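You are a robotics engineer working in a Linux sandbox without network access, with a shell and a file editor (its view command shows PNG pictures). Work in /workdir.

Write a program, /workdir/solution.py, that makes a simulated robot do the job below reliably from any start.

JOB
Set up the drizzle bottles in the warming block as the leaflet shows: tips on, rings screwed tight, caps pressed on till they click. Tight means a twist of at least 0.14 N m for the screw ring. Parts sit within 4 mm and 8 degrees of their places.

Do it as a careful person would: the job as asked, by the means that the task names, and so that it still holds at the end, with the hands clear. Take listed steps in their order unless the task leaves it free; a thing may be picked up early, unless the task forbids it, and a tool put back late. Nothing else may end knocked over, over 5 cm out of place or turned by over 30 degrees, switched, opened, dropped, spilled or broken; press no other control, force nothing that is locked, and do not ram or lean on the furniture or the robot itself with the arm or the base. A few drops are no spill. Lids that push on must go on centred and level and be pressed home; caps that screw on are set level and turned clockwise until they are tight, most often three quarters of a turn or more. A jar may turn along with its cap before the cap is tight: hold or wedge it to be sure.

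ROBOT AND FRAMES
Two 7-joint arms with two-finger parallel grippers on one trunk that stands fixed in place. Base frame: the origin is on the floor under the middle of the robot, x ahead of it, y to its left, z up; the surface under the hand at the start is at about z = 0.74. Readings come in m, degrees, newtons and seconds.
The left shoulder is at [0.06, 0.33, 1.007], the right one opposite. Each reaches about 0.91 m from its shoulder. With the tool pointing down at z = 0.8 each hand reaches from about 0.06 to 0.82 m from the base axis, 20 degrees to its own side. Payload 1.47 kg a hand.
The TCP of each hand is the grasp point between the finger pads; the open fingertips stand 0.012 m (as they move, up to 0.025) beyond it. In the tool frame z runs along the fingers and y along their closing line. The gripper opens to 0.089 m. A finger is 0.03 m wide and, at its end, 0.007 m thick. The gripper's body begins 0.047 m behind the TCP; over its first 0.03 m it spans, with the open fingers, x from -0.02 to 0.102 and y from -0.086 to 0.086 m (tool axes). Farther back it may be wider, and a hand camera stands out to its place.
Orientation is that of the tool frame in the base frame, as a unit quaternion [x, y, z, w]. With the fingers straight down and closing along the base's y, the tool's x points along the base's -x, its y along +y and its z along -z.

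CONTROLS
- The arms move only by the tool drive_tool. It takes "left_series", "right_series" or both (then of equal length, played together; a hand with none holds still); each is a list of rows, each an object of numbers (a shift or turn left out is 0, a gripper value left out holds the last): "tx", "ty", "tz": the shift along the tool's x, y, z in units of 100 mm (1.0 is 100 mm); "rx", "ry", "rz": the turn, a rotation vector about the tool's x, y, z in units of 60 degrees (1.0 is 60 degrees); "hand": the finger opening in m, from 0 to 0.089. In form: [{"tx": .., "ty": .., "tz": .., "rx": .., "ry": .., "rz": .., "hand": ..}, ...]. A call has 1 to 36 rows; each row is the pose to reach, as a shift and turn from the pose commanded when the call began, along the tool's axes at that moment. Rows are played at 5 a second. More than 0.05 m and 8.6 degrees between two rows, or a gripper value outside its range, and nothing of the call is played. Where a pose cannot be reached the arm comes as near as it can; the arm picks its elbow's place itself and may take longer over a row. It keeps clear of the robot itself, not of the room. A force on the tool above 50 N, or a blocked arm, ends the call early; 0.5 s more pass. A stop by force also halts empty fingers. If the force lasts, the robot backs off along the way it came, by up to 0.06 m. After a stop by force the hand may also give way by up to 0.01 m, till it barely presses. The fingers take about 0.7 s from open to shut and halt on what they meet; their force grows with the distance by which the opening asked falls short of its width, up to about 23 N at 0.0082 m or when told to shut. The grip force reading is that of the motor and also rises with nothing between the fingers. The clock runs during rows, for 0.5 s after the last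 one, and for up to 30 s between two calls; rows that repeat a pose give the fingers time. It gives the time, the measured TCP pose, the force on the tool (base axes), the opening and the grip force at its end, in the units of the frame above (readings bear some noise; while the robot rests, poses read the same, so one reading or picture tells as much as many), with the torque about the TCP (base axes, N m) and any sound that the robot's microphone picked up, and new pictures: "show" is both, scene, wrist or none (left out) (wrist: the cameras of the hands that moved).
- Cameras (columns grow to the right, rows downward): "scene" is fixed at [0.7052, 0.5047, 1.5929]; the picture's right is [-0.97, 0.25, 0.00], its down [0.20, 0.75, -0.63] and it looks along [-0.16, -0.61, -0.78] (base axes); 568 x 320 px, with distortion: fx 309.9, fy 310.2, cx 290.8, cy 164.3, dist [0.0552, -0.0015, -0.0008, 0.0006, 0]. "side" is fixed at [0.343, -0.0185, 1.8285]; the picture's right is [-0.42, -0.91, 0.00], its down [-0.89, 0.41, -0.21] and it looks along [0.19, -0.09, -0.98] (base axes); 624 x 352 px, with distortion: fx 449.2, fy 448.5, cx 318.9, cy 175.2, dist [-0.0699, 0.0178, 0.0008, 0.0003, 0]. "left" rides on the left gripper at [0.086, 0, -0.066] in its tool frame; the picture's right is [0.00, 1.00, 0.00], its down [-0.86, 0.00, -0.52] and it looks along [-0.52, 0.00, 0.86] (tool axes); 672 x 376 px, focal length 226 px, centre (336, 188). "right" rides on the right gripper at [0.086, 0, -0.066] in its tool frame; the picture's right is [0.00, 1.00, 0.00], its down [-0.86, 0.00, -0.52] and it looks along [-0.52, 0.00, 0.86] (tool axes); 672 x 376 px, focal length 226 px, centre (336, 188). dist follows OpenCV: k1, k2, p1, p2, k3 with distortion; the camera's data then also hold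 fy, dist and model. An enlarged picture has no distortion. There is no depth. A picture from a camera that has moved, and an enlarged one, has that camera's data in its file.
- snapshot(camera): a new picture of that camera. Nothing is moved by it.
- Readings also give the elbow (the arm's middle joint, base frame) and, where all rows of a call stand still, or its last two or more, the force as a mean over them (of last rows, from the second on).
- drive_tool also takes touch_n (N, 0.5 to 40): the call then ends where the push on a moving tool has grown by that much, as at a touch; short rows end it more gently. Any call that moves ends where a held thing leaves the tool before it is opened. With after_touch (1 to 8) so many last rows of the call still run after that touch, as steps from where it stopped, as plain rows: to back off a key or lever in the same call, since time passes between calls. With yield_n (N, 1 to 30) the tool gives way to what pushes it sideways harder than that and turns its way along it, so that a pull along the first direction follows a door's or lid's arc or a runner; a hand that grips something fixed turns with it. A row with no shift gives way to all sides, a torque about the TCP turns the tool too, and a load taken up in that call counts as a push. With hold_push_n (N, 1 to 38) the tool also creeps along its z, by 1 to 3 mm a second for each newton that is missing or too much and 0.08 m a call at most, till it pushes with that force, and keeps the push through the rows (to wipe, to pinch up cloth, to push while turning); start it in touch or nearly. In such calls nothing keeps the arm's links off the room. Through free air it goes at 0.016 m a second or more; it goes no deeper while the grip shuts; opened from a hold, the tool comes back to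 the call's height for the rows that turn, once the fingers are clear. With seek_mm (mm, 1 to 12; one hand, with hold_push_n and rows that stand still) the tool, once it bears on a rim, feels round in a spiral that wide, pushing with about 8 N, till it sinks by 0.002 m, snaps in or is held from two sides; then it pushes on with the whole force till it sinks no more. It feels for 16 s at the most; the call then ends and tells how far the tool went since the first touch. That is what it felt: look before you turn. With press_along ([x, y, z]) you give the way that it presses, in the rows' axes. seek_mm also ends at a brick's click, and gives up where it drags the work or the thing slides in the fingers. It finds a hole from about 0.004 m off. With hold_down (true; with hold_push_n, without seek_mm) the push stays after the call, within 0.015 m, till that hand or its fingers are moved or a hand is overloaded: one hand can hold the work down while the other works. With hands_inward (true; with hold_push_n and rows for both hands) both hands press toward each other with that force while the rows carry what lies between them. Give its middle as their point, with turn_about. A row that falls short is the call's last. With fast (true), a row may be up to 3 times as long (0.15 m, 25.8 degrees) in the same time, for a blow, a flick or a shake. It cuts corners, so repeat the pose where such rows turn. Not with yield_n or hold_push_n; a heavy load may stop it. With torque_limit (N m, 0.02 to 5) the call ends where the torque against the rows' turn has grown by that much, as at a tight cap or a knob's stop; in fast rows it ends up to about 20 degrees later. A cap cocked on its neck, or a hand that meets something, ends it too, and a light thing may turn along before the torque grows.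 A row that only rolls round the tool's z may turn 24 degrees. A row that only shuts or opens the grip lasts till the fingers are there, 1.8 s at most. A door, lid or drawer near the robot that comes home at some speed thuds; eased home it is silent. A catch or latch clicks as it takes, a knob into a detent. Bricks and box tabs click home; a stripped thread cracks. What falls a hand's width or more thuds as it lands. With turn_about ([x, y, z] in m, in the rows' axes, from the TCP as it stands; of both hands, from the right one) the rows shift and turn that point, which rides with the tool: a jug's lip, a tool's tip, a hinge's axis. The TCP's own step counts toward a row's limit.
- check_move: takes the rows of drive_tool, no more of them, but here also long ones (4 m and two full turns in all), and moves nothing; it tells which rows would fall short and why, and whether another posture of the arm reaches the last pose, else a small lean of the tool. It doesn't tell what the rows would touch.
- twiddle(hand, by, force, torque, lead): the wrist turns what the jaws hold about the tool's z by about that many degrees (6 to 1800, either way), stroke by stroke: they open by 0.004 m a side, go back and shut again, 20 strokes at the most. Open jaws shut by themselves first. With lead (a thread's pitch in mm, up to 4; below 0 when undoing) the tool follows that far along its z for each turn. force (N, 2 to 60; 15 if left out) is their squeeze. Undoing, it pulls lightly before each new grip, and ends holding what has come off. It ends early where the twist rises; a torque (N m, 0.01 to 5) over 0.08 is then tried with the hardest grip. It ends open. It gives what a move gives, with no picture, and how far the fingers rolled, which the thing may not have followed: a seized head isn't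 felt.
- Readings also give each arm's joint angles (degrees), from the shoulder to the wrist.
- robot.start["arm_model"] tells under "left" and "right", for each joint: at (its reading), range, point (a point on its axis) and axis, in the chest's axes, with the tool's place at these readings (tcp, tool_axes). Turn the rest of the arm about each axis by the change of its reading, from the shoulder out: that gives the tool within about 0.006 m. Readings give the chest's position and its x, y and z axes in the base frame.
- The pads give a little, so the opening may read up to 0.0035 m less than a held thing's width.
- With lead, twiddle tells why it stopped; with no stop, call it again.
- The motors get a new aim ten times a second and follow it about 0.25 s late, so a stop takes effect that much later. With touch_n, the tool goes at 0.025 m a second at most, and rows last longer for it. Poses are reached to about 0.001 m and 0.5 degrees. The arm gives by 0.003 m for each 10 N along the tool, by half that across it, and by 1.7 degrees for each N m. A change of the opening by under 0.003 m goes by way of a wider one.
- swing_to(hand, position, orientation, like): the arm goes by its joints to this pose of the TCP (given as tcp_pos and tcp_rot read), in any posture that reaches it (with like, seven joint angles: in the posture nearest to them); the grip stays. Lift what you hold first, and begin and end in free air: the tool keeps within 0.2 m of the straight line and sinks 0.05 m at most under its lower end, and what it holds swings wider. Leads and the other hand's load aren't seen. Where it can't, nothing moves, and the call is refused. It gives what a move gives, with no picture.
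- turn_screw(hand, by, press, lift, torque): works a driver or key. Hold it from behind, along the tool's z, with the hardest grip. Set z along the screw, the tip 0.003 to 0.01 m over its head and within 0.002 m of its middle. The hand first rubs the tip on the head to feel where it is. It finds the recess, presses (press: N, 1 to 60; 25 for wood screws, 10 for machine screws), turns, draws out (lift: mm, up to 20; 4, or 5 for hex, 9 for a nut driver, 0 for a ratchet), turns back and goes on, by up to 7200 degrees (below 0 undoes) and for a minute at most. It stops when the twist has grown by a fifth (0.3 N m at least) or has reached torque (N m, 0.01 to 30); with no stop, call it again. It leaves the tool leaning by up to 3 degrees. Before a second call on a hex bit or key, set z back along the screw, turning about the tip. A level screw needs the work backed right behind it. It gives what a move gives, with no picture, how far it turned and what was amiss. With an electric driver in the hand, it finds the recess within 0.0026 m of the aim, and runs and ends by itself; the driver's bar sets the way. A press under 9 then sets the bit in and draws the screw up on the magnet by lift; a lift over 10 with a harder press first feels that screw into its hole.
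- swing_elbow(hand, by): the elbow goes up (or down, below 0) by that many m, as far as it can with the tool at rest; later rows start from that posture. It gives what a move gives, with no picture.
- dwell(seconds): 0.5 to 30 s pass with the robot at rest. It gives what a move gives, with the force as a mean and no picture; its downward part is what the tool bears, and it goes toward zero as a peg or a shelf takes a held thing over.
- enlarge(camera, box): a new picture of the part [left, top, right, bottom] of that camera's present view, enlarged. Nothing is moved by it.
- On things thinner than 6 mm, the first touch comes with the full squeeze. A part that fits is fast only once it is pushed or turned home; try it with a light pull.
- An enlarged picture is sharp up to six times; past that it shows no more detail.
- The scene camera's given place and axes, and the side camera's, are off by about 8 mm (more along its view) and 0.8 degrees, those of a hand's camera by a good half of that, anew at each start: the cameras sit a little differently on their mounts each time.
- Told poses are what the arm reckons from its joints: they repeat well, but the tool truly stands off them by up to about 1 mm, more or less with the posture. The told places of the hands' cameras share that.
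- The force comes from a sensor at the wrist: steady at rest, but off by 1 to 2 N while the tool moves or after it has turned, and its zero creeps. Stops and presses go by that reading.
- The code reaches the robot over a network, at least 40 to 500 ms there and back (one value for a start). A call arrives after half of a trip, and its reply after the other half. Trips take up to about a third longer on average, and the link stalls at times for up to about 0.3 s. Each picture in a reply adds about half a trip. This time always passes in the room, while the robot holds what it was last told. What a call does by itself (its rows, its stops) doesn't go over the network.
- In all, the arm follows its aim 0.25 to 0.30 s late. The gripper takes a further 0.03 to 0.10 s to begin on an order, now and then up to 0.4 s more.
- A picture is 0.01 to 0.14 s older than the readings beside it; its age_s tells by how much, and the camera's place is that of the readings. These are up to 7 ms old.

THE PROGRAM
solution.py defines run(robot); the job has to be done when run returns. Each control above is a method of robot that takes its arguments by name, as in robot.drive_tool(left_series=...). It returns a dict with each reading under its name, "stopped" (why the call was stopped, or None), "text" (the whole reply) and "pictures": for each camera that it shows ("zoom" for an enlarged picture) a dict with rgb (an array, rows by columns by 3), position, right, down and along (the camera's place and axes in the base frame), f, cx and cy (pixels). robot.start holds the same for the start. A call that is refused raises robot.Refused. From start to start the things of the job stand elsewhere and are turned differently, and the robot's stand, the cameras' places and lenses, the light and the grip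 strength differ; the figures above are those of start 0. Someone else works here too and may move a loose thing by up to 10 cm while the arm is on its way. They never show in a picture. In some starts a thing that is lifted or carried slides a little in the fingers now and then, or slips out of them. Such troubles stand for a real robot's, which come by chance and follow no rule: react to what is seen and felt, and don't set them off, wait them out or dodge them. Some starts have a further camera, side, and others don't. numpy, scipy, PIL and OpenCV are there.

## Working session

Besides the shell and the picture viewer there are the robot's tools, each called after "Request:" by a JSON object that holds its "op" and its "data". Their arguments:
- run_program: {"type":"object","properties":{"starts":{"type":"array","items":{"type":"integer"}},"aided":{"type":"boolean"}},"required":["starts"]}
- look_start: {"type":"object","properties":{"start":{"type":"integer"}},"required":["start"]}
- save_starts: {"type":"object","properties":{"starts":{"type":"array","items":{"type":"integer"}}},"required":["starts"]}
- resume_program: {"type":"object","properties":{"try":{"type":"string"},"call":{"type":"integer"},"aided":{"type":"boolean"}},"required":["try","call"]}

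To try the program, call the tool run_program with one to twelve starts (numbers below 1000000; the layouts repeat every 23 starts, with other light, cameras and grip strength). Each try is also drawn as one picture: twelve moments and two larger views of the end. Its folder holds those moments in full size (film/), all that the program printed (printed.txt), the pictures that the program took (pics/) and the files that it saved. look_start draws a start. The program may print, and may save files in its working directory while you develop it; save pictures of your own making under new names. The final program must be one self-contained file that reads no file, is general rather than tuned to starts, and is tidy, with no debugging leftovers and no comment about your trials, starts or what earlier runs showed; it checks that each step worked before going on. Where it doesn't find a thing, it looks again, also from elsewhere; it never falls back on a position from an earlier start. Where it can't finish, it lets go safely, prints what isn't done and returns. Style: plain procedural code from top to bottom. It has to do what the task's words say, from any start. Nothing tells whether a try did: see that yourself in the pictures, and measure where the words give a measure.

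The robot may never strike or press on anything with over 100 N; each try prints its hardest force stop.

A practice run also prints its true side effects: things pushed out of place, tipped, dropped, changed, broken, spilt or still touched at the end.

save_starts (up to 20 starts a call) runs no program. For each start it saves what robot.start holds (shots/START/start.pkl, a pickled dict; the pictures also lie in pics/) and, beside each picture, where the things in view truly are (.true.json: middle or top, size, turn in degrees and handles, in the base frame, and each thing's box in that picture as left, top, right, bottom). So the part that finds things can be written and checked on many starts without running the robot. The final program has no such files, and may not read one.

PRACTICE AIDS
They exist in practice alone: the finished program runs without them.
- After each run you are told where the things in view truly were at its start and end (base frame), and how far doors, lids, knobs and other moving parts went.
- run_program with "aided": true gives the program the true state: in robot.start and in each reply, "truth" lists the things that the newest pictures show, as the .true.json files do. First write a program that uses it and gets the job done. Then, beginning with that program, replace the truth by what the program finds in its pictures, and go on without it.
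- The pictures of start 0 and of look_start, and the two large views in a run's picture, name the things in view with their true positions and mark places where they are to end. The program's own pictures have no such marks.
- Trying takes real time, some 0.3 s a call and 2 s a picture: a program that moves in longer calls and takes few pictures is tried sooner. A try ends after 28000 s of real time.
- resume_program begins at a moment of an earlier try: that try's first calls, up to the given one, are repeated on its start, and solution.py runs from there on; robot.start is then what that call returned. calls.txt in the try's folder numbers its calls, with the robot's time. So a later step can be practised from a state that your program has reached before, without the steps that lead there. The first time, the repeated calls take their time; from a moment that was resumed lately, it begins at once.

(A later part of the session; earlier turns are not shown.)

```bash
cd /workdir/runs; ls 011_start13; cat 011_start13/printed.txt 011_start13/log.txt; tail -3 011_start13/calls.txt; free -m; echo ---9; sed -n '14,42p' 011_start9/log.txt | cut -c1-330; echo ---22; grep -v "^.\{7\}    [a-z]* [a-z]* 0\." 011_start22/log.txt | cut -c1-300 | awk '/SEAT bottle right|TAKE bottle white/{f=1} f' | head -32
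```

```text
calls.txt
film
film.png
log.txt
pics
printed.txt
solution.py
50 70.5 s swing_to
51 71.9 s swing_to
52 72.0 s enlarge
               total        used        free      shared  buff/cache   available
Mem:            3984         351        3260          13         601        3632
Swap:              0           0           0
---9
  71.0 TAKE bottle dark [618. 448. 764.] t90 left w2 c3.3 pick60 b-30
 115.4    close #18 0.58 moved[ 0.8 -0.7 -2.4] dark err[-0.8  0.2 -0.7] tilt 90/90
 118.0    plan left w2 c2.0 pick60 b-30
 126.1    held [('left', 0.044)]
 126.1 SEAT bottle left 2 c0.7
 136.1    seat #20 True moved[-0.5 -1.6  1.2] [564.5 -20.9 808.5]
 136.1    grip #22 0.55 moved[ 0.4 -0.2  1. ] turned1.0 prior err[-0.4 -1.2  0.4] tilt 0/0 fit err[ 0.1 -1.4  1.4] tilt 1/0
 146.1    feel short 7.1 F[-0.2, 0.1, 0.1] open 0.044 touch
 152.7    inspect #23 0.51 0.3 moved[-0.   0.5] err[0.3 0.4 0.8] tilt 0/0
 152.7 TAKE bottle white [368. 170. 763.] t90 right w1 c3.8 pick60 b-30
 162.5    REFUSED swing_to it found no way there; nothing moved
 162.5    TEXT ['right hand out of reach, approached as far as the arm can: row 26 (row 26: the arm would meet the other arm; short by 0.013 m and 1.0 degrees)']
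 168.4 SETBACK the right arm fell short of a pose
 169.9 TAKE bottle pink [380. 285. 762.] t90 right w0 c2.3 pick50 b-40
 172.1    REFUSED swing_to it found no way there; nothing moved
 172.1    TEXT ['right hand out of reach, approached as far as the arm can: row 1 (row 1: the arm would meet the other arm; short by 0.014 m and 0.0 degrees)']
 173.0    REFUSED swing_to it found no way there; nothing moved
 173.0    TEXT ['right hand out of reach, approached as far as the arm can: row 1 (row 1: the arm would meet the other arm; short by 0.014 m and 0.0 degrees)']
 173.8 SETBACK the right arm fell short of a pose
 175.4 TAKE bottle white [368. 170. 763.] t90 right w1 c2.3 pick60 b-30
 177.5    REFUSED swing_to it found no way there; nothing moved
 177.5    TEXT ['right hand out of reach, approached as far as the arm can: row 1 (row 1: the arm would meet the other arm; short by 0.014 m and 2.0 degrees)']
 178.4 SETBACK the right arm fell short of a pose
 179.9 TAKE bottle pink [380. 285. 762.] t90 right w0 c2.3 pick50 b-40
 182.1    REFUSED swing_to it found no way there; nothing moved
 182.1    TEXT ['right hand out of reach, approached as far as the arm can: row 1 (row 1: the arm would meet the other arm; short by 0.014 m and 0.0 degrees)']
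 182.9    REFUSED swing_to it found no way there; nothing moved
 182.9    TEXT ['right hand out of reach, approached as far as the arm can: row 1 (row 1: the arm would meet the other arm; short by 0.014 m and 0.0 degrees)']
 183.8 SETBACK the right arm fell short of a pose
---22
  75.2 TAKE bottle white [426. 248. 760.] t90 right w1 c3.6 pick60 b-30
 110.0    REFUSED swing_to it found no way there; nothing moved
 110.0    TEXT ['right hand out of reach, approached as far as the arm can: row 10 (row 10: the arm would meet the other arm; short by 0.008 m and 1.0 degrees)']
 112.7 SETBACK the right arm fell short of a pose
 114.3 TAKE bottle dark [ 722. -132.  811.] t0 right w2 c0.6 pick10 b10
 123.7    close #18 0.68 moved[-0.1  0.1 -0.6] dark err[ 0.7  1.6 -1.3] tilt 0/0
 125.8    plan right w2 c-0.9 pick10 b10
 134.1    held [('right', 0.0439)]
 134.1 SEAT bottle right 2 c0.1
 141.1    seat #20 True moved[-0.1  0.2  0.4] [615.9 -68.  807.6]
 141.1    grip #22 0.63 moved[ 0.9 -0.4  0.3] turned0.2 prior err[ 0.   1.4 -1.7] tilt 0/0 fit err[ 0.9  0.9 -1.4] tilt 0/0
 148.5    feel short 41.0 F[-0.1, -1.0, -1.8] open 0.0439 touch
 153.6    feel short 5.6 F[-0.3, -1.2, -0.1] open 0.0439 touch
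 159.6    inspect #23 0.48 -0.1 moved[0.1 1. ] err[ 1.   1.6 -0.4] tilt 1/0
 159.6 TAKE bottle pink [700. 289. 812.] t0 left w0 c1.4 pick20 b20
 172.1    close #25 0.53 moved[-0.7  0.1 -0.1] pink err[-0.2  0.9 -0.6] tilt 0/0
 174.4    plan left w0 c-0.1 pick20 b20
 183.0    held [('left', 0.0439)]
 183.0 SEAT bottle left 0 c0.3
 192.1    seat #27 True moved[-0.4 -0.8 -0.6] [615.5 -68.8 807. ]
 192.1    grip #29 0.61 moved[-1.1  1.3 -1.2] turned0.6 prior err[ 0.9 -0.2 -0.3] tilt 0/0 fit err[-0.2  1.1 -1.6] tilt 1/0
 198.9    feel short 41.3 F[-0.9, 0.6, -0.4] open 0.0439 touch
 200.5    feel short 40.8 F[-0.6, 1.2, -1.3] open 0.0439 touch
 205.3    feel short 5.0 F[-4.3, 3.2, 4.9] open 0.0439 
 212.6    inspect #30 0.68 -0.7 moved[ 0.4 -0.5] err[-0.   1.5 -1.7] tilt 0/0
 212.6 TAKE bottle white [426. 248. 760.] t90 right w1 c4.5 pick20 b70
 223.5    TEXT ['right hand out of reach, approached as far as the arm can: row 2 (row 2: the arm would meet the other arm; short by 0.003 m and 0.0 degrees)']
 227.2    close #32 0.66 moved[ 0.   0.9 -0.1] white err[ 0.8  1.7 -1.6] tilt 90/90
 229.7    plan right w1 c3.0 pick20 b70
 238.0    held [('right', 0.0439)]
 238.0 SEAT bottle right 1 c2.0
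 240.2    REFUSED swing_to it found no way there; nothing moved
```

```bash
cd /workdir/dev; ls; ls src; wc -l src/*; cat build.sh; cat src/p10_base.py
```

```text
a.txt
b.txt
base0.py
build.sh
c.txt
cache_0.pkl
cache_11.pkl
cache_13.pkl
cache_14.pkl
cache_15.pkl
cache_16.pkl
cache_2.pkl
cache_22.pkl
cache_4.pkl
cache_5.pkl
cache_8.pkl
cache_9.pkl
dbg.py
ds.py
ds2.py
ed.py
lib.py
m1.png
m2.png
mont.py
prof.py
src
t1.py
t1.txt
t10.py
t11.py
t12.py
t13.py
t14.py
t15.py
t16.py
t17.py
t18.py
t19.py
t2.py
t20.py
t21.py
t3.py
t4.py
t5.py
t6.py
t7.py
t8.py
t9.py
p10_base.py
p20_edges.py
p22_block.py
p25_find.py
p30_motion.py
p40_plan.py
p45_look.py
p50_job.py
  205 src/p10_base.py
  223 src/p20_edges.py
   78 src/p22_block.py
  235 src/p25_find.py
  216 src/p30_motion.py
  213 src/p40_plan.py
  182 src/p45_look.py
  287 src/p50_job.py
 1639 total
#!/bin/sh
cd /workdir/dev; cat src/p*.py $1 > ../solution.py; python -m pyflakes ../solution.py 2>/dev/null; python -c "import ast;ast.parse(open('/workdir/solution.py').read())"; wc -l ../solution.py
"""Sets up the drizzle bottles in the warming block: bottles, tips, screw rings, caps."""
import functools
import itertools

import cv2
import numpy as np
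from scipy.spatial.transform import Rotation

# ---------------------------------------------------------------------------------------------
# Measures (m) of the set and of the robot
# ---------------------------------------------------------------------------------------------
HANDS = ("left", "right")
SIDE = {"left": 1, "right": -1}
UP = np.array([0.0, 0.0, 1.0])
TABLE_Z = 0.74
BOARD_SIZE = np.array([0.30, 0.74, 0.012])
BOARD_AHEAD = 0.06
BLOCK_SIZE = np.array([0.080, 0.236, 0.056])
WELLS = range(3)
WELL_PITCH, WELL_MOUTH, WELL_DEPTH = 0.076, 0.049, 0.042

# Outlines of the round parts as (radius, height over the foot), from the foot up.
PROFILE = {
    "bottle": [(0.021, 0.082), (0.0193, 0.0885), (0.013, 0.0945), (0.0128, 0.113), (0.0088, 0.113),
               (0.0088, 0.117), (0.0071, 0.120)],
    "tip": [(0.0125, 0.0), (0.0125, 0.0015), (0.0104, 0.0015), (0.0104, 0.015), (0.005, 0.032),
            (0.003, 0.032), (0.003, 0.0387), (0.002, 0.040)],
    "ring": [(0.01805, 0.0), (0.01805, 0.019), (0.0169, 0.020)],
    "cap": [(0.00695, 0.0), (0.0069, 0.0158), (0.0055, 0.018)],
}
# Circles on them that show as edges even inside the silhouette.
CREASES = {
    "bottle": [(0.0071, 0.120), (0.0128, 0.113)],
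    "tip": [(0.0125, 0.0015), (0.01045, 0.0015), (0.005, 0.032), (0.002, 0.040), (0.0096, 0.0)],
    "ring": [(0.0109, 0.020), (0.0169, 0.020), (0.01805, 0.0), (0.0149, 0.0)],
    "cap": [(0.00695, 0.0), (0.0038, 0.0), (0.0055, 0.018)],
}
HEIGHT = {"bottle": 0.120, "tip": 0.040, "ring": 0.020, "cap": 0.018}
RADIUS = {"bottle": 0.022, "tip": 0.0125, "ring": 0.018, "cap": 0.007}
BODY_HEIGHT = 0.082
WIDTH = {"bottle": 0.044, "tip": 0.0208, "ring": 0.036, "cap": 0.014}
REST_TILTS = {"bottle": (0, 90), "tip": (0, 107), "ring": (0, 90, 180), "cap": (0, 90, 180)}

# The parts in the leaflet's order, with the height of each one's foot over the bottle's foot.
SEAT = {"bottle": 0.0, "tip": 0.113, "ring": 0.098, "cap": 0.145}
THREAD_START, THREAD_PITCH = 0.107, 0.002
RING_GRIP = 0.031
TIGHT = 0.2
MOST_STEPS, MOST_SETBACKS = 120, 25

CAMERA_ON_TOOL = np.array([[0.0, -0.856, -0.517, 0.086], [1.0, 0.0, 0.0, 0.0], [0.0, -0.517, 0.856, -0.066],
                           [0.0, 0.0, 0.0, 1.0]])
WIDE_OPEN = 0.089

world = {}


# ---------------------------------------------------------------------------------------------
# Geometry
# ---------------------------------------------------------------------------------------------
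def length(v):
    return np.linalg.norm(v, axis=-1)


def unit(v):
    v = np.asarray(v, float)
    return v / np.maximum(length(v), 1e-12)[..., None]


def dot(a, b):
    return np.sum(a * b, axis=-1)


def apply(rot, v):
    return np.einsum("...ij,...j->...i", rot, v)


def turn(axis, degrees):
    """Rotation matrices about unit axes; axes and angles broadcast."""
    cross = np.cross(np.eye(3), np.asarray(axis, float)[..., None, :])
    angle = np.radians(degrees)[..., None, None]
    return np.eye(3) + np.sin(angle) * cross + (1 - np.cos(angle)) * (cross @ cross)


def angle_about(axis, a, b):
    """The turn about axis, in degrees, that brings a toward b."""
    return np.degrees(np.arctan2(dot(axis, np.cross(a, b)), dot(a, b) - dot(a, axis) * dot(b, axis)))


def angle_between(a, b):
    return np.degrees(np.arccos(np.clip(dot(unit(a), unit(b)), -1, 1)))


def wrap(degrees, period=360.0):
    return (degrees + period / 2) % period - period / 2


def frame(rot=np.eye(3), at=(0.0, 0.0, 0.0)):
    """4 x 4 poses from rotations and places."""
    rot, at = np.asarray(rot, float), np.asarray(at, float)
    pose = np.zeros(np.broadcast_shapes(rot.shape[:-2], at.shape[:-1]) + (4, 4))
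    pose[..., :3, :3], pose[..., :3, 3], pose[..., 3, 3] = rot, at, 1.0
    return pose


def inverse(pose):
    back = np.swapaxes(pose[..., :3, :3], -1, -2)
    return frame(back, -apply(back, pose[..., :3, 3]))


def place(pose, points):
    """Points (n x 3) of a pose's own frame in the outer frame."""
    return np.asarray(points) @ np.swapaxes(pose[..., :3, :3], -1, -2) + pose[..., None, :3, 3]


def shifted(pose, by):
    return frame(pose[..., :3, :3], pose[..., :3, 3] + by)


def backed_off(pose, by):
    return shifted(pose, -by * pose[..., :3, 2])


def tool_axes(heading, lean):
    """Fingers down, the camera on the side of heading; the fingers lean that way by lean degrees."""
    return turn(UP, heading) @ turn([0, 1, 0], -np.asarray(lean, float)) @ np.diag([1.0, -1.0, -1.0])


# ---------------------------------------------------------------------------------------------
# Arm kinematics
# ---------------------------------------------------------------------------------------------
def load_arms(start):
    chest = frame(np.array(start["chest axes"]).T, start["chest position"])
    world["arms"] = {}
    for hand in HANDS:
        model = start["arm_model"][hand]
        axes = Rotation.from_matrix(np.array(model["tool_axes"]).T).as_matrix()
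        world["arms"][hand] = dict(
            at=np.array(model["at"]), range=np.array(model["range"]), point=place(chest, model["point"]),
            axis=unit(model["axis"]) @ chest[:3, :3].T, tool=chest @ frame(axes, model["tcp"]))


def joint_motion(arm, joint, change):
    rot = turn(arm["axis"][joint], change)
    return frame(rot, arm["point"][joint] - rot @ arm["point"][joint])


def forward(hand, joints):
    """Tool pose, elbow and wrist for joint angles."""
    arm = world["arms"][hand]
    pose, marks = frame(), []
    for joint in range(7):
        pose = pose @ joint_motion(arm, joint, joints[..., joint] - arm["at"][joint])
        marks.append(place(pose, arm["point"][joint:joint + 1])[..., 0, :])
    return pose @ arm["tool"], marks[3], marks[4]


def solve_turn(axis, a, b, value):
    """Both turns of a about axis after which its dot product with b is value (NaN where none)."""
    along = dot(a, axis) * dot(b, axis)
    size = np.hypot(dot(a, b) - along, dot(axis, np.cross(a, b)))
    with np.errstate(invalid="ignore", divide="ignore"):
        spread = np.degrees(np.arccos((value - along) / size))
    return angle_about(axis, a, b) + np.stack([spread, -spread])


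def postures(hand, poses, near=None):
    """For each tool pose the handiest joint angles and how awkward they are (inf: out of reach).

    With near, the way from those joint angles counts too."""
    arm = world["arms"][hand]
    axis, shoulder, elbow, wrist = arm["axis"], arm["point"][0], arm["point"][3], arm["point"][4]
    roll = np.arange(-160.0, 161.0, 5.0) - arm["at"][6]
    six = (poses @ inverse(arm["tool"]))[:, None] @ joint_motion(arm, 6, -roll)
    reach = place(six, [wrist])[..., 0, :] - shoulder
    bends = solve_turn(axis[3], wrist - elbow, shoulder - elbow,
                       (length(wrist - elbow) ** 2 + length(shoulder - elbow) ** 2 - length(reach) ** 2) / 2)
    bend = np.where(wrap(bends[0] + arm["at"][3]) > wrap(bends[1] + arm["at"][3]), bends[0], bends[1])
    bent = turn(axis[3], bend)
    own_reach = apply(bent, wrist - elbow) + elbow - shoulder
    aim = turn(unit(np.cross(own_reach, reach)), angle_between(own_reach, reach))
    hinge = apply(six[..., :3, :3], axis[5])
    swivel = solve_turn(unit(reach), apply(aim @ bent, axis[4]), hinge, axis[4] @ axis[5])
    upper = turn(unit(reach), swivel) @ aim
    rest = np.swapaxes(upper @ bent, -1, -2) @ six[..., :3, :3]
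    fifth = angle_about(axis[4], axis[5], apply(rest, axis[5]))
    sixth = angle_about(axis[5], axis[4], apply(turn(axis[4], -fifth) @ rest, axis[4]))
    upper_axis = apply(upper, axis[2])
    second = solve_turn(axis[1], axis[2], axis[0], upper_axis @ axis[0])
    first = angle_about(axis[0], apply(turn(axis[1], second), axis[2]), upper_axis)
    third = angle_about(axis[2], axis[1], apply(turn(axis[1], -second) @ turn(axis[0], -first) @ upper, axis[1]))
    joints = wrap(np.stack(np.broadcast_arrays(first, second, third, bend, fifth, sixth, roll), -1) + arm["at"])
    slack = np.minimum(joints - arm["range"][:, 0], arm["range"][:, 1] - joints)
    elbow_at = apply(upper, elbow - shoulder)
    hoist = dot(unit(np.cross(np.cross(reach, elbow_at), reach)), unit(np.cross(np.cross(reach, UP), reach)))
    cost = (3.0 * (1 - hoist) + np.sum(np.clip(1 - slack / 50.0, 0, 1) ** 2, -1) * 2.0
            + np.clip((length(reach) - 0.59) / 0.04, 0, None) ** 2 + np.clip(np.abs(joints[..., 4]) / 30 - 2.5, 0, None)
            + 0.3 * np.sum((joints[..., [0, 2, 4]] / 120.0) ** 2, -1))
    if near is not None:
        cost = cost + np.sum(((joints - np.reshape(near, (-1, 1, 7))) / 40.0) ** 2, -1)
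    fits = (slack.min(-1) > 10) & (length(reach) < 0.640) & (hoist > 0.2) & (np.abs(joints[..., 4]) < 120)
    cost = np.moveaxis(np.where(fits & np.isfinite(cost), cost, np.inf), 2, 0).reshape(len(poses), -1)
    joints = np.moveaxis(joints, 2, 0).reshape(len(poses), -1, 7)
    best = np.arange(len(poses)), cost.argmin(1)
    return np.nan_to_num(joints[best]), cost[best]
```

```bash
cd /workdir/dev; cat src/p20_edges.py src/p22_block.py
```

```text
# ---------------------------------------------------------------------------------------------
# Pictures and the edges in them
# ---------------------------------------------------------------------------------------------
def told_camera(picture):
    axes = Rotation.from_matrix(np.array([picture["right"], picture["down"], picture["along"]]).T).as_matrix()
    return frame(axes, picture["position"])


def make_view(picture, hand, tool, opening):
    """A hand camera's picture with its colour gradients, scaled by brightness and grain."""
    colour = cv2.GaussianBlur(picture["rgb"].astype(np.float32), (0, 0), 0.9)
    level = cv2.GaussianBlur(colour.mean(2), (0, 0), 4.0)[..., None] + 25.0
    gx = cv2.Sobel(colour, cv2.CV_32F, 1, 0) / (8 * level)
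    gy = cv2.Sobel(colour, cv2.CV_32F, 0, 1) / (8 * level)
    tensor = np.dstack([dot(gx, gx), dot(gx, gy), dot(gy, gy)])
    grain = np.median(tensor[..., 0] + tensor[..., 2])
    return dict(hand=hand, told=told_camera(picture), tool=tool, opening=opening, colour=colour,
                f=picture["f"], middle=np.array([picture["cx"], picture["cy"]]) - 0.5,
                tensor=tensor / (8.0 * grain + 3e-4), blinds=[])


def camera_of(view):
    return view["told"] @ world["mount"][view["hand"]]


def pixels(view, seen):
    """Pixel places of points given in the camera's frame."""
    return seen[..., :2] / np.maximum(seen[..., 2:], 1e-3) * view["f"] + view["middle"]


def project(view, points):
    return pixels(view, place(inverse(camera_of(view)), points))


def in_picture(view, uv, border=3):
    rows, columns = view["colour"].shape[:2]
    return (uv.min(-1) > border) & (uv[..., 0] < columns - 1 - border) & (uv[..., 1] < rows - 1 - border)


def sample(image, uv):
    """Image values at a two-dimensional array of pixel places."""
    return cv2.remap(image, uv.astype(np.float32), None, cv2.INTER_LINEAR)


def edge_strength(tensor, normal):
    """How strong an edge across normal is; edges that run another way count for nothing."""
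    nx, ny = normal[..., 0], normal[..., 1]
    across = tensor[..., 0] * nx * nx + 2 * tensor[..., 1] * nx * ny + tensor[..., 2] * ny * ny
    return np.maximum(0, 4 * across - 3 * (tensor[..., 0] + tensor[..., 2]))


def finger_boxes(tool, opening):
    """The fingers and their links as boxes (pose, half sizes)."""
    end, pad = fingertip(opening), opening / 2
    return [(tool @ frame(at=[0, side * (pad + out), end - back]), half) for side in (-1, 1)
            for out, back, half in ((0.004, 0.022, [0.0165, 0.0036, 0.0235]), (0.009, 0.033, [0.012, 0.006, 0.023]),
                                    (0.02, 0.062, [0.017, 0.023, 0.022]))]


def hidden(points, eye, boxes):
    """Which points have a box between them and the eye."""
    if not boxes:
        return np.zeros(len(points), bool)
    into = inverse(np.array([pose for pose, _ in boxes]))
    half = np.array([half for _, half in boxes])[:, None]
    start = place(into, points)
    way = place(into, [eye]) - start
    way = np.where(np.abs(way) < 1e-9, 1e-9, way)
    near, far = (-np.sign(way) * half - start) / way, (np.sign(way) * half - start) / way
    return (np.maximum(near.max(-1), 0) < np.minimum(far.min(-1), 1)).any(0)


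def hidden_in(view, points, boxes):
    """Which points the fingers, what they hold or the boxes hide in a view."""
    return hidden(points, camera_of(view)[:3, 3], finger_boxes(view["tool"], view["opening"]) + view["blinds"] + boxes)


def segments(starts, ends, spacing):
    """Points along straight edges, with their directions."""
    counts = np.ceil(length(ends - starts) / spacing).astype(int)
    index = np.repeat(np.arange(len(counts)), counts)
    share = (np.arange(counts.sum()) - np.repeat(np.cumsum(counts) - counts, counts) + 0.5) / counts[index]
    return starts[index] + share[:, None] * (ends - starts)[index], unit(ends - starts)[index]


def rectangle(middle, half):
    corners = np.array([[1, 1, 0], [-1, 1, 0], [-1, -1, 0], [1, -1, 0]]) * [half[0], half[1], 0] + middle
    return corners, np.roll(corners, -1, 0)


def block_outline(eye, spacing):
    """The edges of the block's top face; each has that face on its left."""
    loops = [rectangle([0, 0, 0], BLOCK_SIZE / 2)]
    loops += [rectangle([0, k * WELL_PITCH, 0], [WELL_MOUTH / 2] * 2)[::-1] for k in (-1, 0, 1)]
    return segments(np.vstack([a for a, _ in loops]), np.vstack([b for _, b in loops]), 0.003)


def body_outline(eye, spacing):
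    """The silhouette of a bottle's rounded square body."""
    rounding = 0.005
    half, middle = np.array([RADIUS["bottle"]] * 2 + [BODY_HEIGHT / 2]) - rounding, UP * BODY_HEIGHT / 2
    starts, ends = [], []
    for (a, b, c), sb, sc in itertools.product(((0, 1, 2), (1, 2, 0), (2, 0, 1)), (-1, 1), (-1, 1)):
        along, nb, nc = np.eye(3)[a], sb * np.eye(3)[b], sc * np.eye(3)[c]
        at = middle + nb * half[b] + nc * half[c]
        if ((eye - at) @ nb) * ((eye - at) @ nc) < 0:
            at = at + rounding * unit(nb * abs((eye - at) @ nc) + nc * abs((eye - at) @ nb))
            starts.append(at - along * half[a])
            ends.append(at + along * half[a])
    return segments(np.array(starts), np.array(ends), spacing)


def part_edges(kind, eye, spacing):
    """Points and directions of a part's silhouette and creases as seen from eye, all in the part's frame."""
    profile = np.array(PROFILE[kind])
    radius, height = profile[:, 0], profile[:, 1]
    closed = np.vstack([[0, height[0]], profile, [0, height[-1]]])
    normals = unit(np.diff(closed, axis=0)[:, ::-1] * [1, -1])
    circles = np.vstack([profile, np.reshape(CREASES[kind], (-1, 2))])
    counts = np.ceil(2 * np.pi * circles[:, 0] / spacing).astype(int) + 2
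    index = np.repeat(np.arange(len(circles)), counts)
    angle = np.concatenate([np.arange(n) * 2 * np.pi / n for n in counts])
    out = np.c_[np.cos(angle), np.sin(angle), np.zeros(len(angle))]
    points, tangents = out * circles[index, :1] + UP * circles[index, 1:], np.cross(UP, out)
    sight = np.c_[dot(eye - points, out), (eye - points)[:, 2]]
    corner = np.minimum(index, len(profile) - 1)
    keep = (index >= len(profile)) | (dot(sight, normals[corner]) * dot(sight, normals[corner + 1]) < 0)
    pieces = [(points[keep], tangents[keep])]
    side = normals[1:-1]
    with np.errstate(divide="ignore", invalid="ignore"):
        graze = np.arccos((radius[:-1] - side[:, 1] / side[:, 0] * (eye[2] - height[:-1])) / np.hypot(*eye[:2]))
    walls = np.tile(np.flatnonzero(np.isfinite(graze)), 2)
    angle = np.arctan2(eye[1], eye[0]) + graze[walls] * np.repeat([1, -1], len(walls) // 2)
    out = np.c_[np.cos(angle), np.sin(angle), np.zeros(len(angle))]
    pieces.append(segments(*(out * radius[k, None] + UP * height[k, None] for k in (walls, walls + 1)), spacing))
    if kind == "bottle":
        pieces.append(body_outline(eye, 2 * spacing))
    return np.vstack([p for p, _ in pieces]), np.vstack([t for _, t in pieces])


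def within_part(kind, points):
    radius, height = np.array(PROFILE[kind]).T
    solid = np.interp(points[..., 2], height + np.arange(len(height)) * 1e-6, radius, left=0, right=0)
    within = length(points[..., :2]) < solid - 0.0002
    if kind == "bottle":
        within |= (np.abs(points - UP * BODY_HEIGHT / 2) < [0.0203, 0.0203, BODY_HEIGHT / 2 - 0.001]).all(-1)
    return within


def outline_of(layers):
    """The function that gives the visible edges of parts stacked on one axis; layers is {kind: height of its foot}."""
    def outline(eye, spacing):
        edges = [(part_edges(kind, eye - UP * z, spacing), z) for kind, z in layers.items()]
        points, tangents = np.vstack([p + UP * z for (p, _), z in edges]), np.vstack([t for (_, t), _ in edges])
        depths = np.geomspace(0.0004, 1.2 * max(HEIGHT[kind] for kind in layers), 22)
        probes = points[:, None] + unit(eye - points)[:, None] * depths[:, None]
        covered = np.any([within_part(kind, probes - UP * z).any(1) for kind, z in layers.items()], 0)
        return points[~covered], tangents[~covered]
    return outline


def visible_edges(view, outline, to_camera, boxes, sparse=1.0):
    """The outline's points that the view shows, their pixel places and the normals there."""
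    eye = inverse(to_camera)[:3, 3]
    points, tangents = outline(eye, sparse * max(0.0012, 2.5 * length(eye) / view["f"]))
    uv = pixels(view, place(to_camera, points))
    run = unit(pixels(view, place(to_camera, points + 1e-4 * tangents)) - uv)
    keep = in_picture(view, uv) & ~hidden_in(view, place(camera_of(view) @ to_camera, points), boxes)
    return points[keep], uv[keep], (run[:, ::-1] * [1, -1])[keep], keep.mean()


def edge_peaks(view, uv, normal, reach):
    """Offsets and weights (0 to 1) of the edges found along each normal."""
    steps = np.arange(-reach - 1, reach + 2.0)
    strength = edge_strength(sample(view["tensor"], uv[:, None] + steps[:, None] * normal[:, None]), normal[:, None])
    low, mid, high = np.sqrt(strength[:, :-2]), np.sqrt(strength[:, 1:-1]), np.sqrt(strength[:, 2:])
    peak = (mid > low) & (mid >= high)
    offset = steps[1:-1] + np.where(peak, 0.5 * (high - low) / np.maximum(2 * mid - low - high, 1e-6), 0)
    return offset, peak * mid ** 2 / (1 + mid ** 2)


def even_share(found, normal):
    """The share of an outline that lies on edges, counting the direction with the least support most."""
    angle = np.arctan2(normal[:, 1], normal[:, 0])
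    weight = np.cos(angle - np.arange(6)[:, None] * np.pi / 6) ** 8
    return (2 * np.min((weight @ found + found.mean()) / (weight.sum(1) + 1)) + found.mean()) / 3


def fit_edges(views, outline, to_camera, spread, widths, boxes=()):
    """Finds the parameters with which to_camera(parameters, view) lays the outline on the views' edges.

    spread is how far each parameter may be off; widths (m at the model) narrow the search step by step.
    Returns the parameters and the share of the outline that lies on edges."""
    spread = np.asarray(spread, float)
    x, share = np.zeros(len(spread)), 0.0
    for width in widths:
        poses, terms = np.vstack([x, x + np.diag(spread) * 0.01]), []
        for view in views:
            moved = to_camera(poses, view)
            points, uv, normal, shown = visible_edges(view, outline, moved[0], list(boxes))
            if len(points) >= 8:
                sigma = max(0.8, width * view["f"] / length(moved[0, :3, 3]))
                slopes = dot(pixels(view, place(moved[1:], points)) - uv, normal).T * 100
                terms.append((slopes, sigma, normal, shown) + edge_peaks(view, uv, normal, int(2.5 * sigma) + 1))
        step = np.zeros(len(spread))
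        for _ in range(5):
            stiffness, pull, support, in_sight = np.eye(len(spread)), -x / spread, 0.0, 0.0
            for slopes, sigma, normal, shown, offset, weight in terms:
                near = weight * np.exp(-0.5 * ((offset - (slopes @ step)[:, None]) / sigma) ** 2)
                trust = near.sum(1) / (near.sum(1) + 0.25) / sigma ** 2 * min(1.0, 16 / len(near))
                stiffness += slopes.T @ (slopes * trust[:, None])
                pull += slopes.T @ (trust * (near * offset).sum(1) / (near.sum(1) + 1e-9))
                support, in_sight = support + shown * even_share(near.max(1), normal), in_sight + shown
            step = np.linalg.solve(stiffness, pull)
        x, share = x + step * spread, support / max(in_sight, 0.4 + 0.3 * len(terms))
    return x, share


def nudge(x):
    """Poses from shifts (m) and turns (degrees), six numbers each."""
    return frame(Rotation.from_rotvec(x[..., 3:6], degrees=True).as_matrix(), x[..., :3])


# ---------------------------------------------------------------------------------------------
# The block, its labels, and the hand cameras' true places on their mounts
# ---------------------------------------------------------------------------------------------
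def block_at(block, x):
    """The block's pose after shifts along x, y, z and a turn about z."""
    return block @ nudge(x @ np.eye(6)[[0, 1, 2, 5]])


def fit_block(views, block, spread, boxes=()):
    """The block's pose fitted to the views, or None if it isn't near the given one."""
    x, share = fit_edges(views, block_outline, lambda x, view: inverse(camera_of(view)) @ block_at(block, x),
                         spread, [0.004, 0.003, 0.002, 0.001, 0.0005], boxes)
    return block_at(block, x) if share > 0.35 else None


def spot_block(view, boxes=()):
    """The pose of the block's top from the edges of its face and wells, or None."""
    top, cell, found = TABLE_Z + BOARD_SIZE[2] + BLOCK_SIZE[2], 0.002, []
    grid = np.stack(np.meshgrid(np.arange(-0.4, 0.4, cell), np.arange(-0.4, 0.4, cell), [0.0], indexing="ij"), -1)
    points, tangents = block_outline(None, None)
    middle = np.ceil(BLOCK_SIZE[:2] / 2 / cell).astype(int)
    stencils = np.zeros((2, *(2 * middle + 1)), np.float32)
    stencils[(slice(None), *(np.round(points[:, :2] / cell).astype(int) + middle).T)] = np.cross(UP, tangents).T[:2]
    for yaw in range(-45, 46, 3):
        plane = frame(turn(UP, yaw), [0.6, 0.03, top])
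        uv = project(view, place(plane, grid.reshape(-1, 3))).reshape(len(grid), -1, 2)
        shade = cv2.GaussianBlur(np.log(sample(view["colour"], uv).mean(2) + 10), (0, 0), 1.0)
        slopes = np.tanh(np.array(np.gradient(shade)) / 0.06) * in_picture(view, uv, 8)
        worth = sum(cv2.filter2D(slope, -1, stencil) for slope, stencil in zip(slopes, stencils)) / len(points)
        found.append((worth.max(), plane @ frame(at=grid[np.unravel_index(worth.argmax(), worth.shape)][0])))
    worth, pose = max(found, key=lambda entry: entry[0])
    if worth < 0.45:
        return None
    x, _ = fit_edges([view], block_outline, lambda x, view: inverse(camera_of(view)) @ block_at(pose, x),
                     [0.01, 0.01, 0.01, 4.0], [0.004, 0.003, 0.002, 0.001], boxes)
    return shifted(block_at(pose, x), -x[2] * UP)


def calibrate(hand, views, block):
    """Fits the camera's place on its mount and the block's pose to views of the block. Returns that pose or None."""
    x, share = fit_edges(views, block_outline,
                         lambda x, view: inverse(view["told"] @ nudge(x[..., :6])) @ block_at(block, x[..., 6:]),
                         [0.005, 0.005, 0.008, 0.6, 0.6, 0.6, 0.01, 0.01, 0.001, 2.0],
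                         [0.01, 0.008, 0.006, 0.004, 0.002, 0.001, 0.0005, 0.0005])
    if share < 0.5:
        return None
    world["mount"][hand] = nudge(x[:6])
    return block_at(block, x[6:])


def colours_at(views, points, normals, boxes):
    """The colours of surface points wherever a view faces them."""
    colours = []
    for view in views:
        uv = project(view, points)
        facing = dot(unit(camera_of(view)[:3, 3] - points), normals) > 0.2
        colours += list(sample(view["colour"], uv[None])[0][facing & in_picture(view, uv)
                                                            & ~hidden_in(view, points, boxes)] + 1.0)
    return np.reshape(colours, (-1, 3))


def pinkness(colour):
    return np.log(np.sqrt(colour[..., 0] * colour[..., 2]) / colour[..., 1])


def read_labels(views, boxes):
    """The colour that the label under each well names, from right to left, or None if they don't show."""
    patch = np.array([[-BLOCK_SIZE[0] / 2 - 0.001, y, z] for y in (-0.012, 0, 0.012) for z in (-0.017, -0.022)])
    seen = [colours_at(views, place(world["block"], patch + [0, k * WELL_PITCH, 0]), -world["block"][:3, 0], boxes)
            for k in (-1, 0, 1)]
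    if min(len(colours) for colours in seen) < 3:
        return None
    colours = np.array([np.median(colours, 0) for colours in seen])
    dark = colours.sum(1).argmin()
    pink = np.argmax(np.where(np.arange(3) == dark, -np.inf, pinkness(colours)))
    return ["dark" if k == dark else "pink" if k == pink else "white" for k in range(3)]
```

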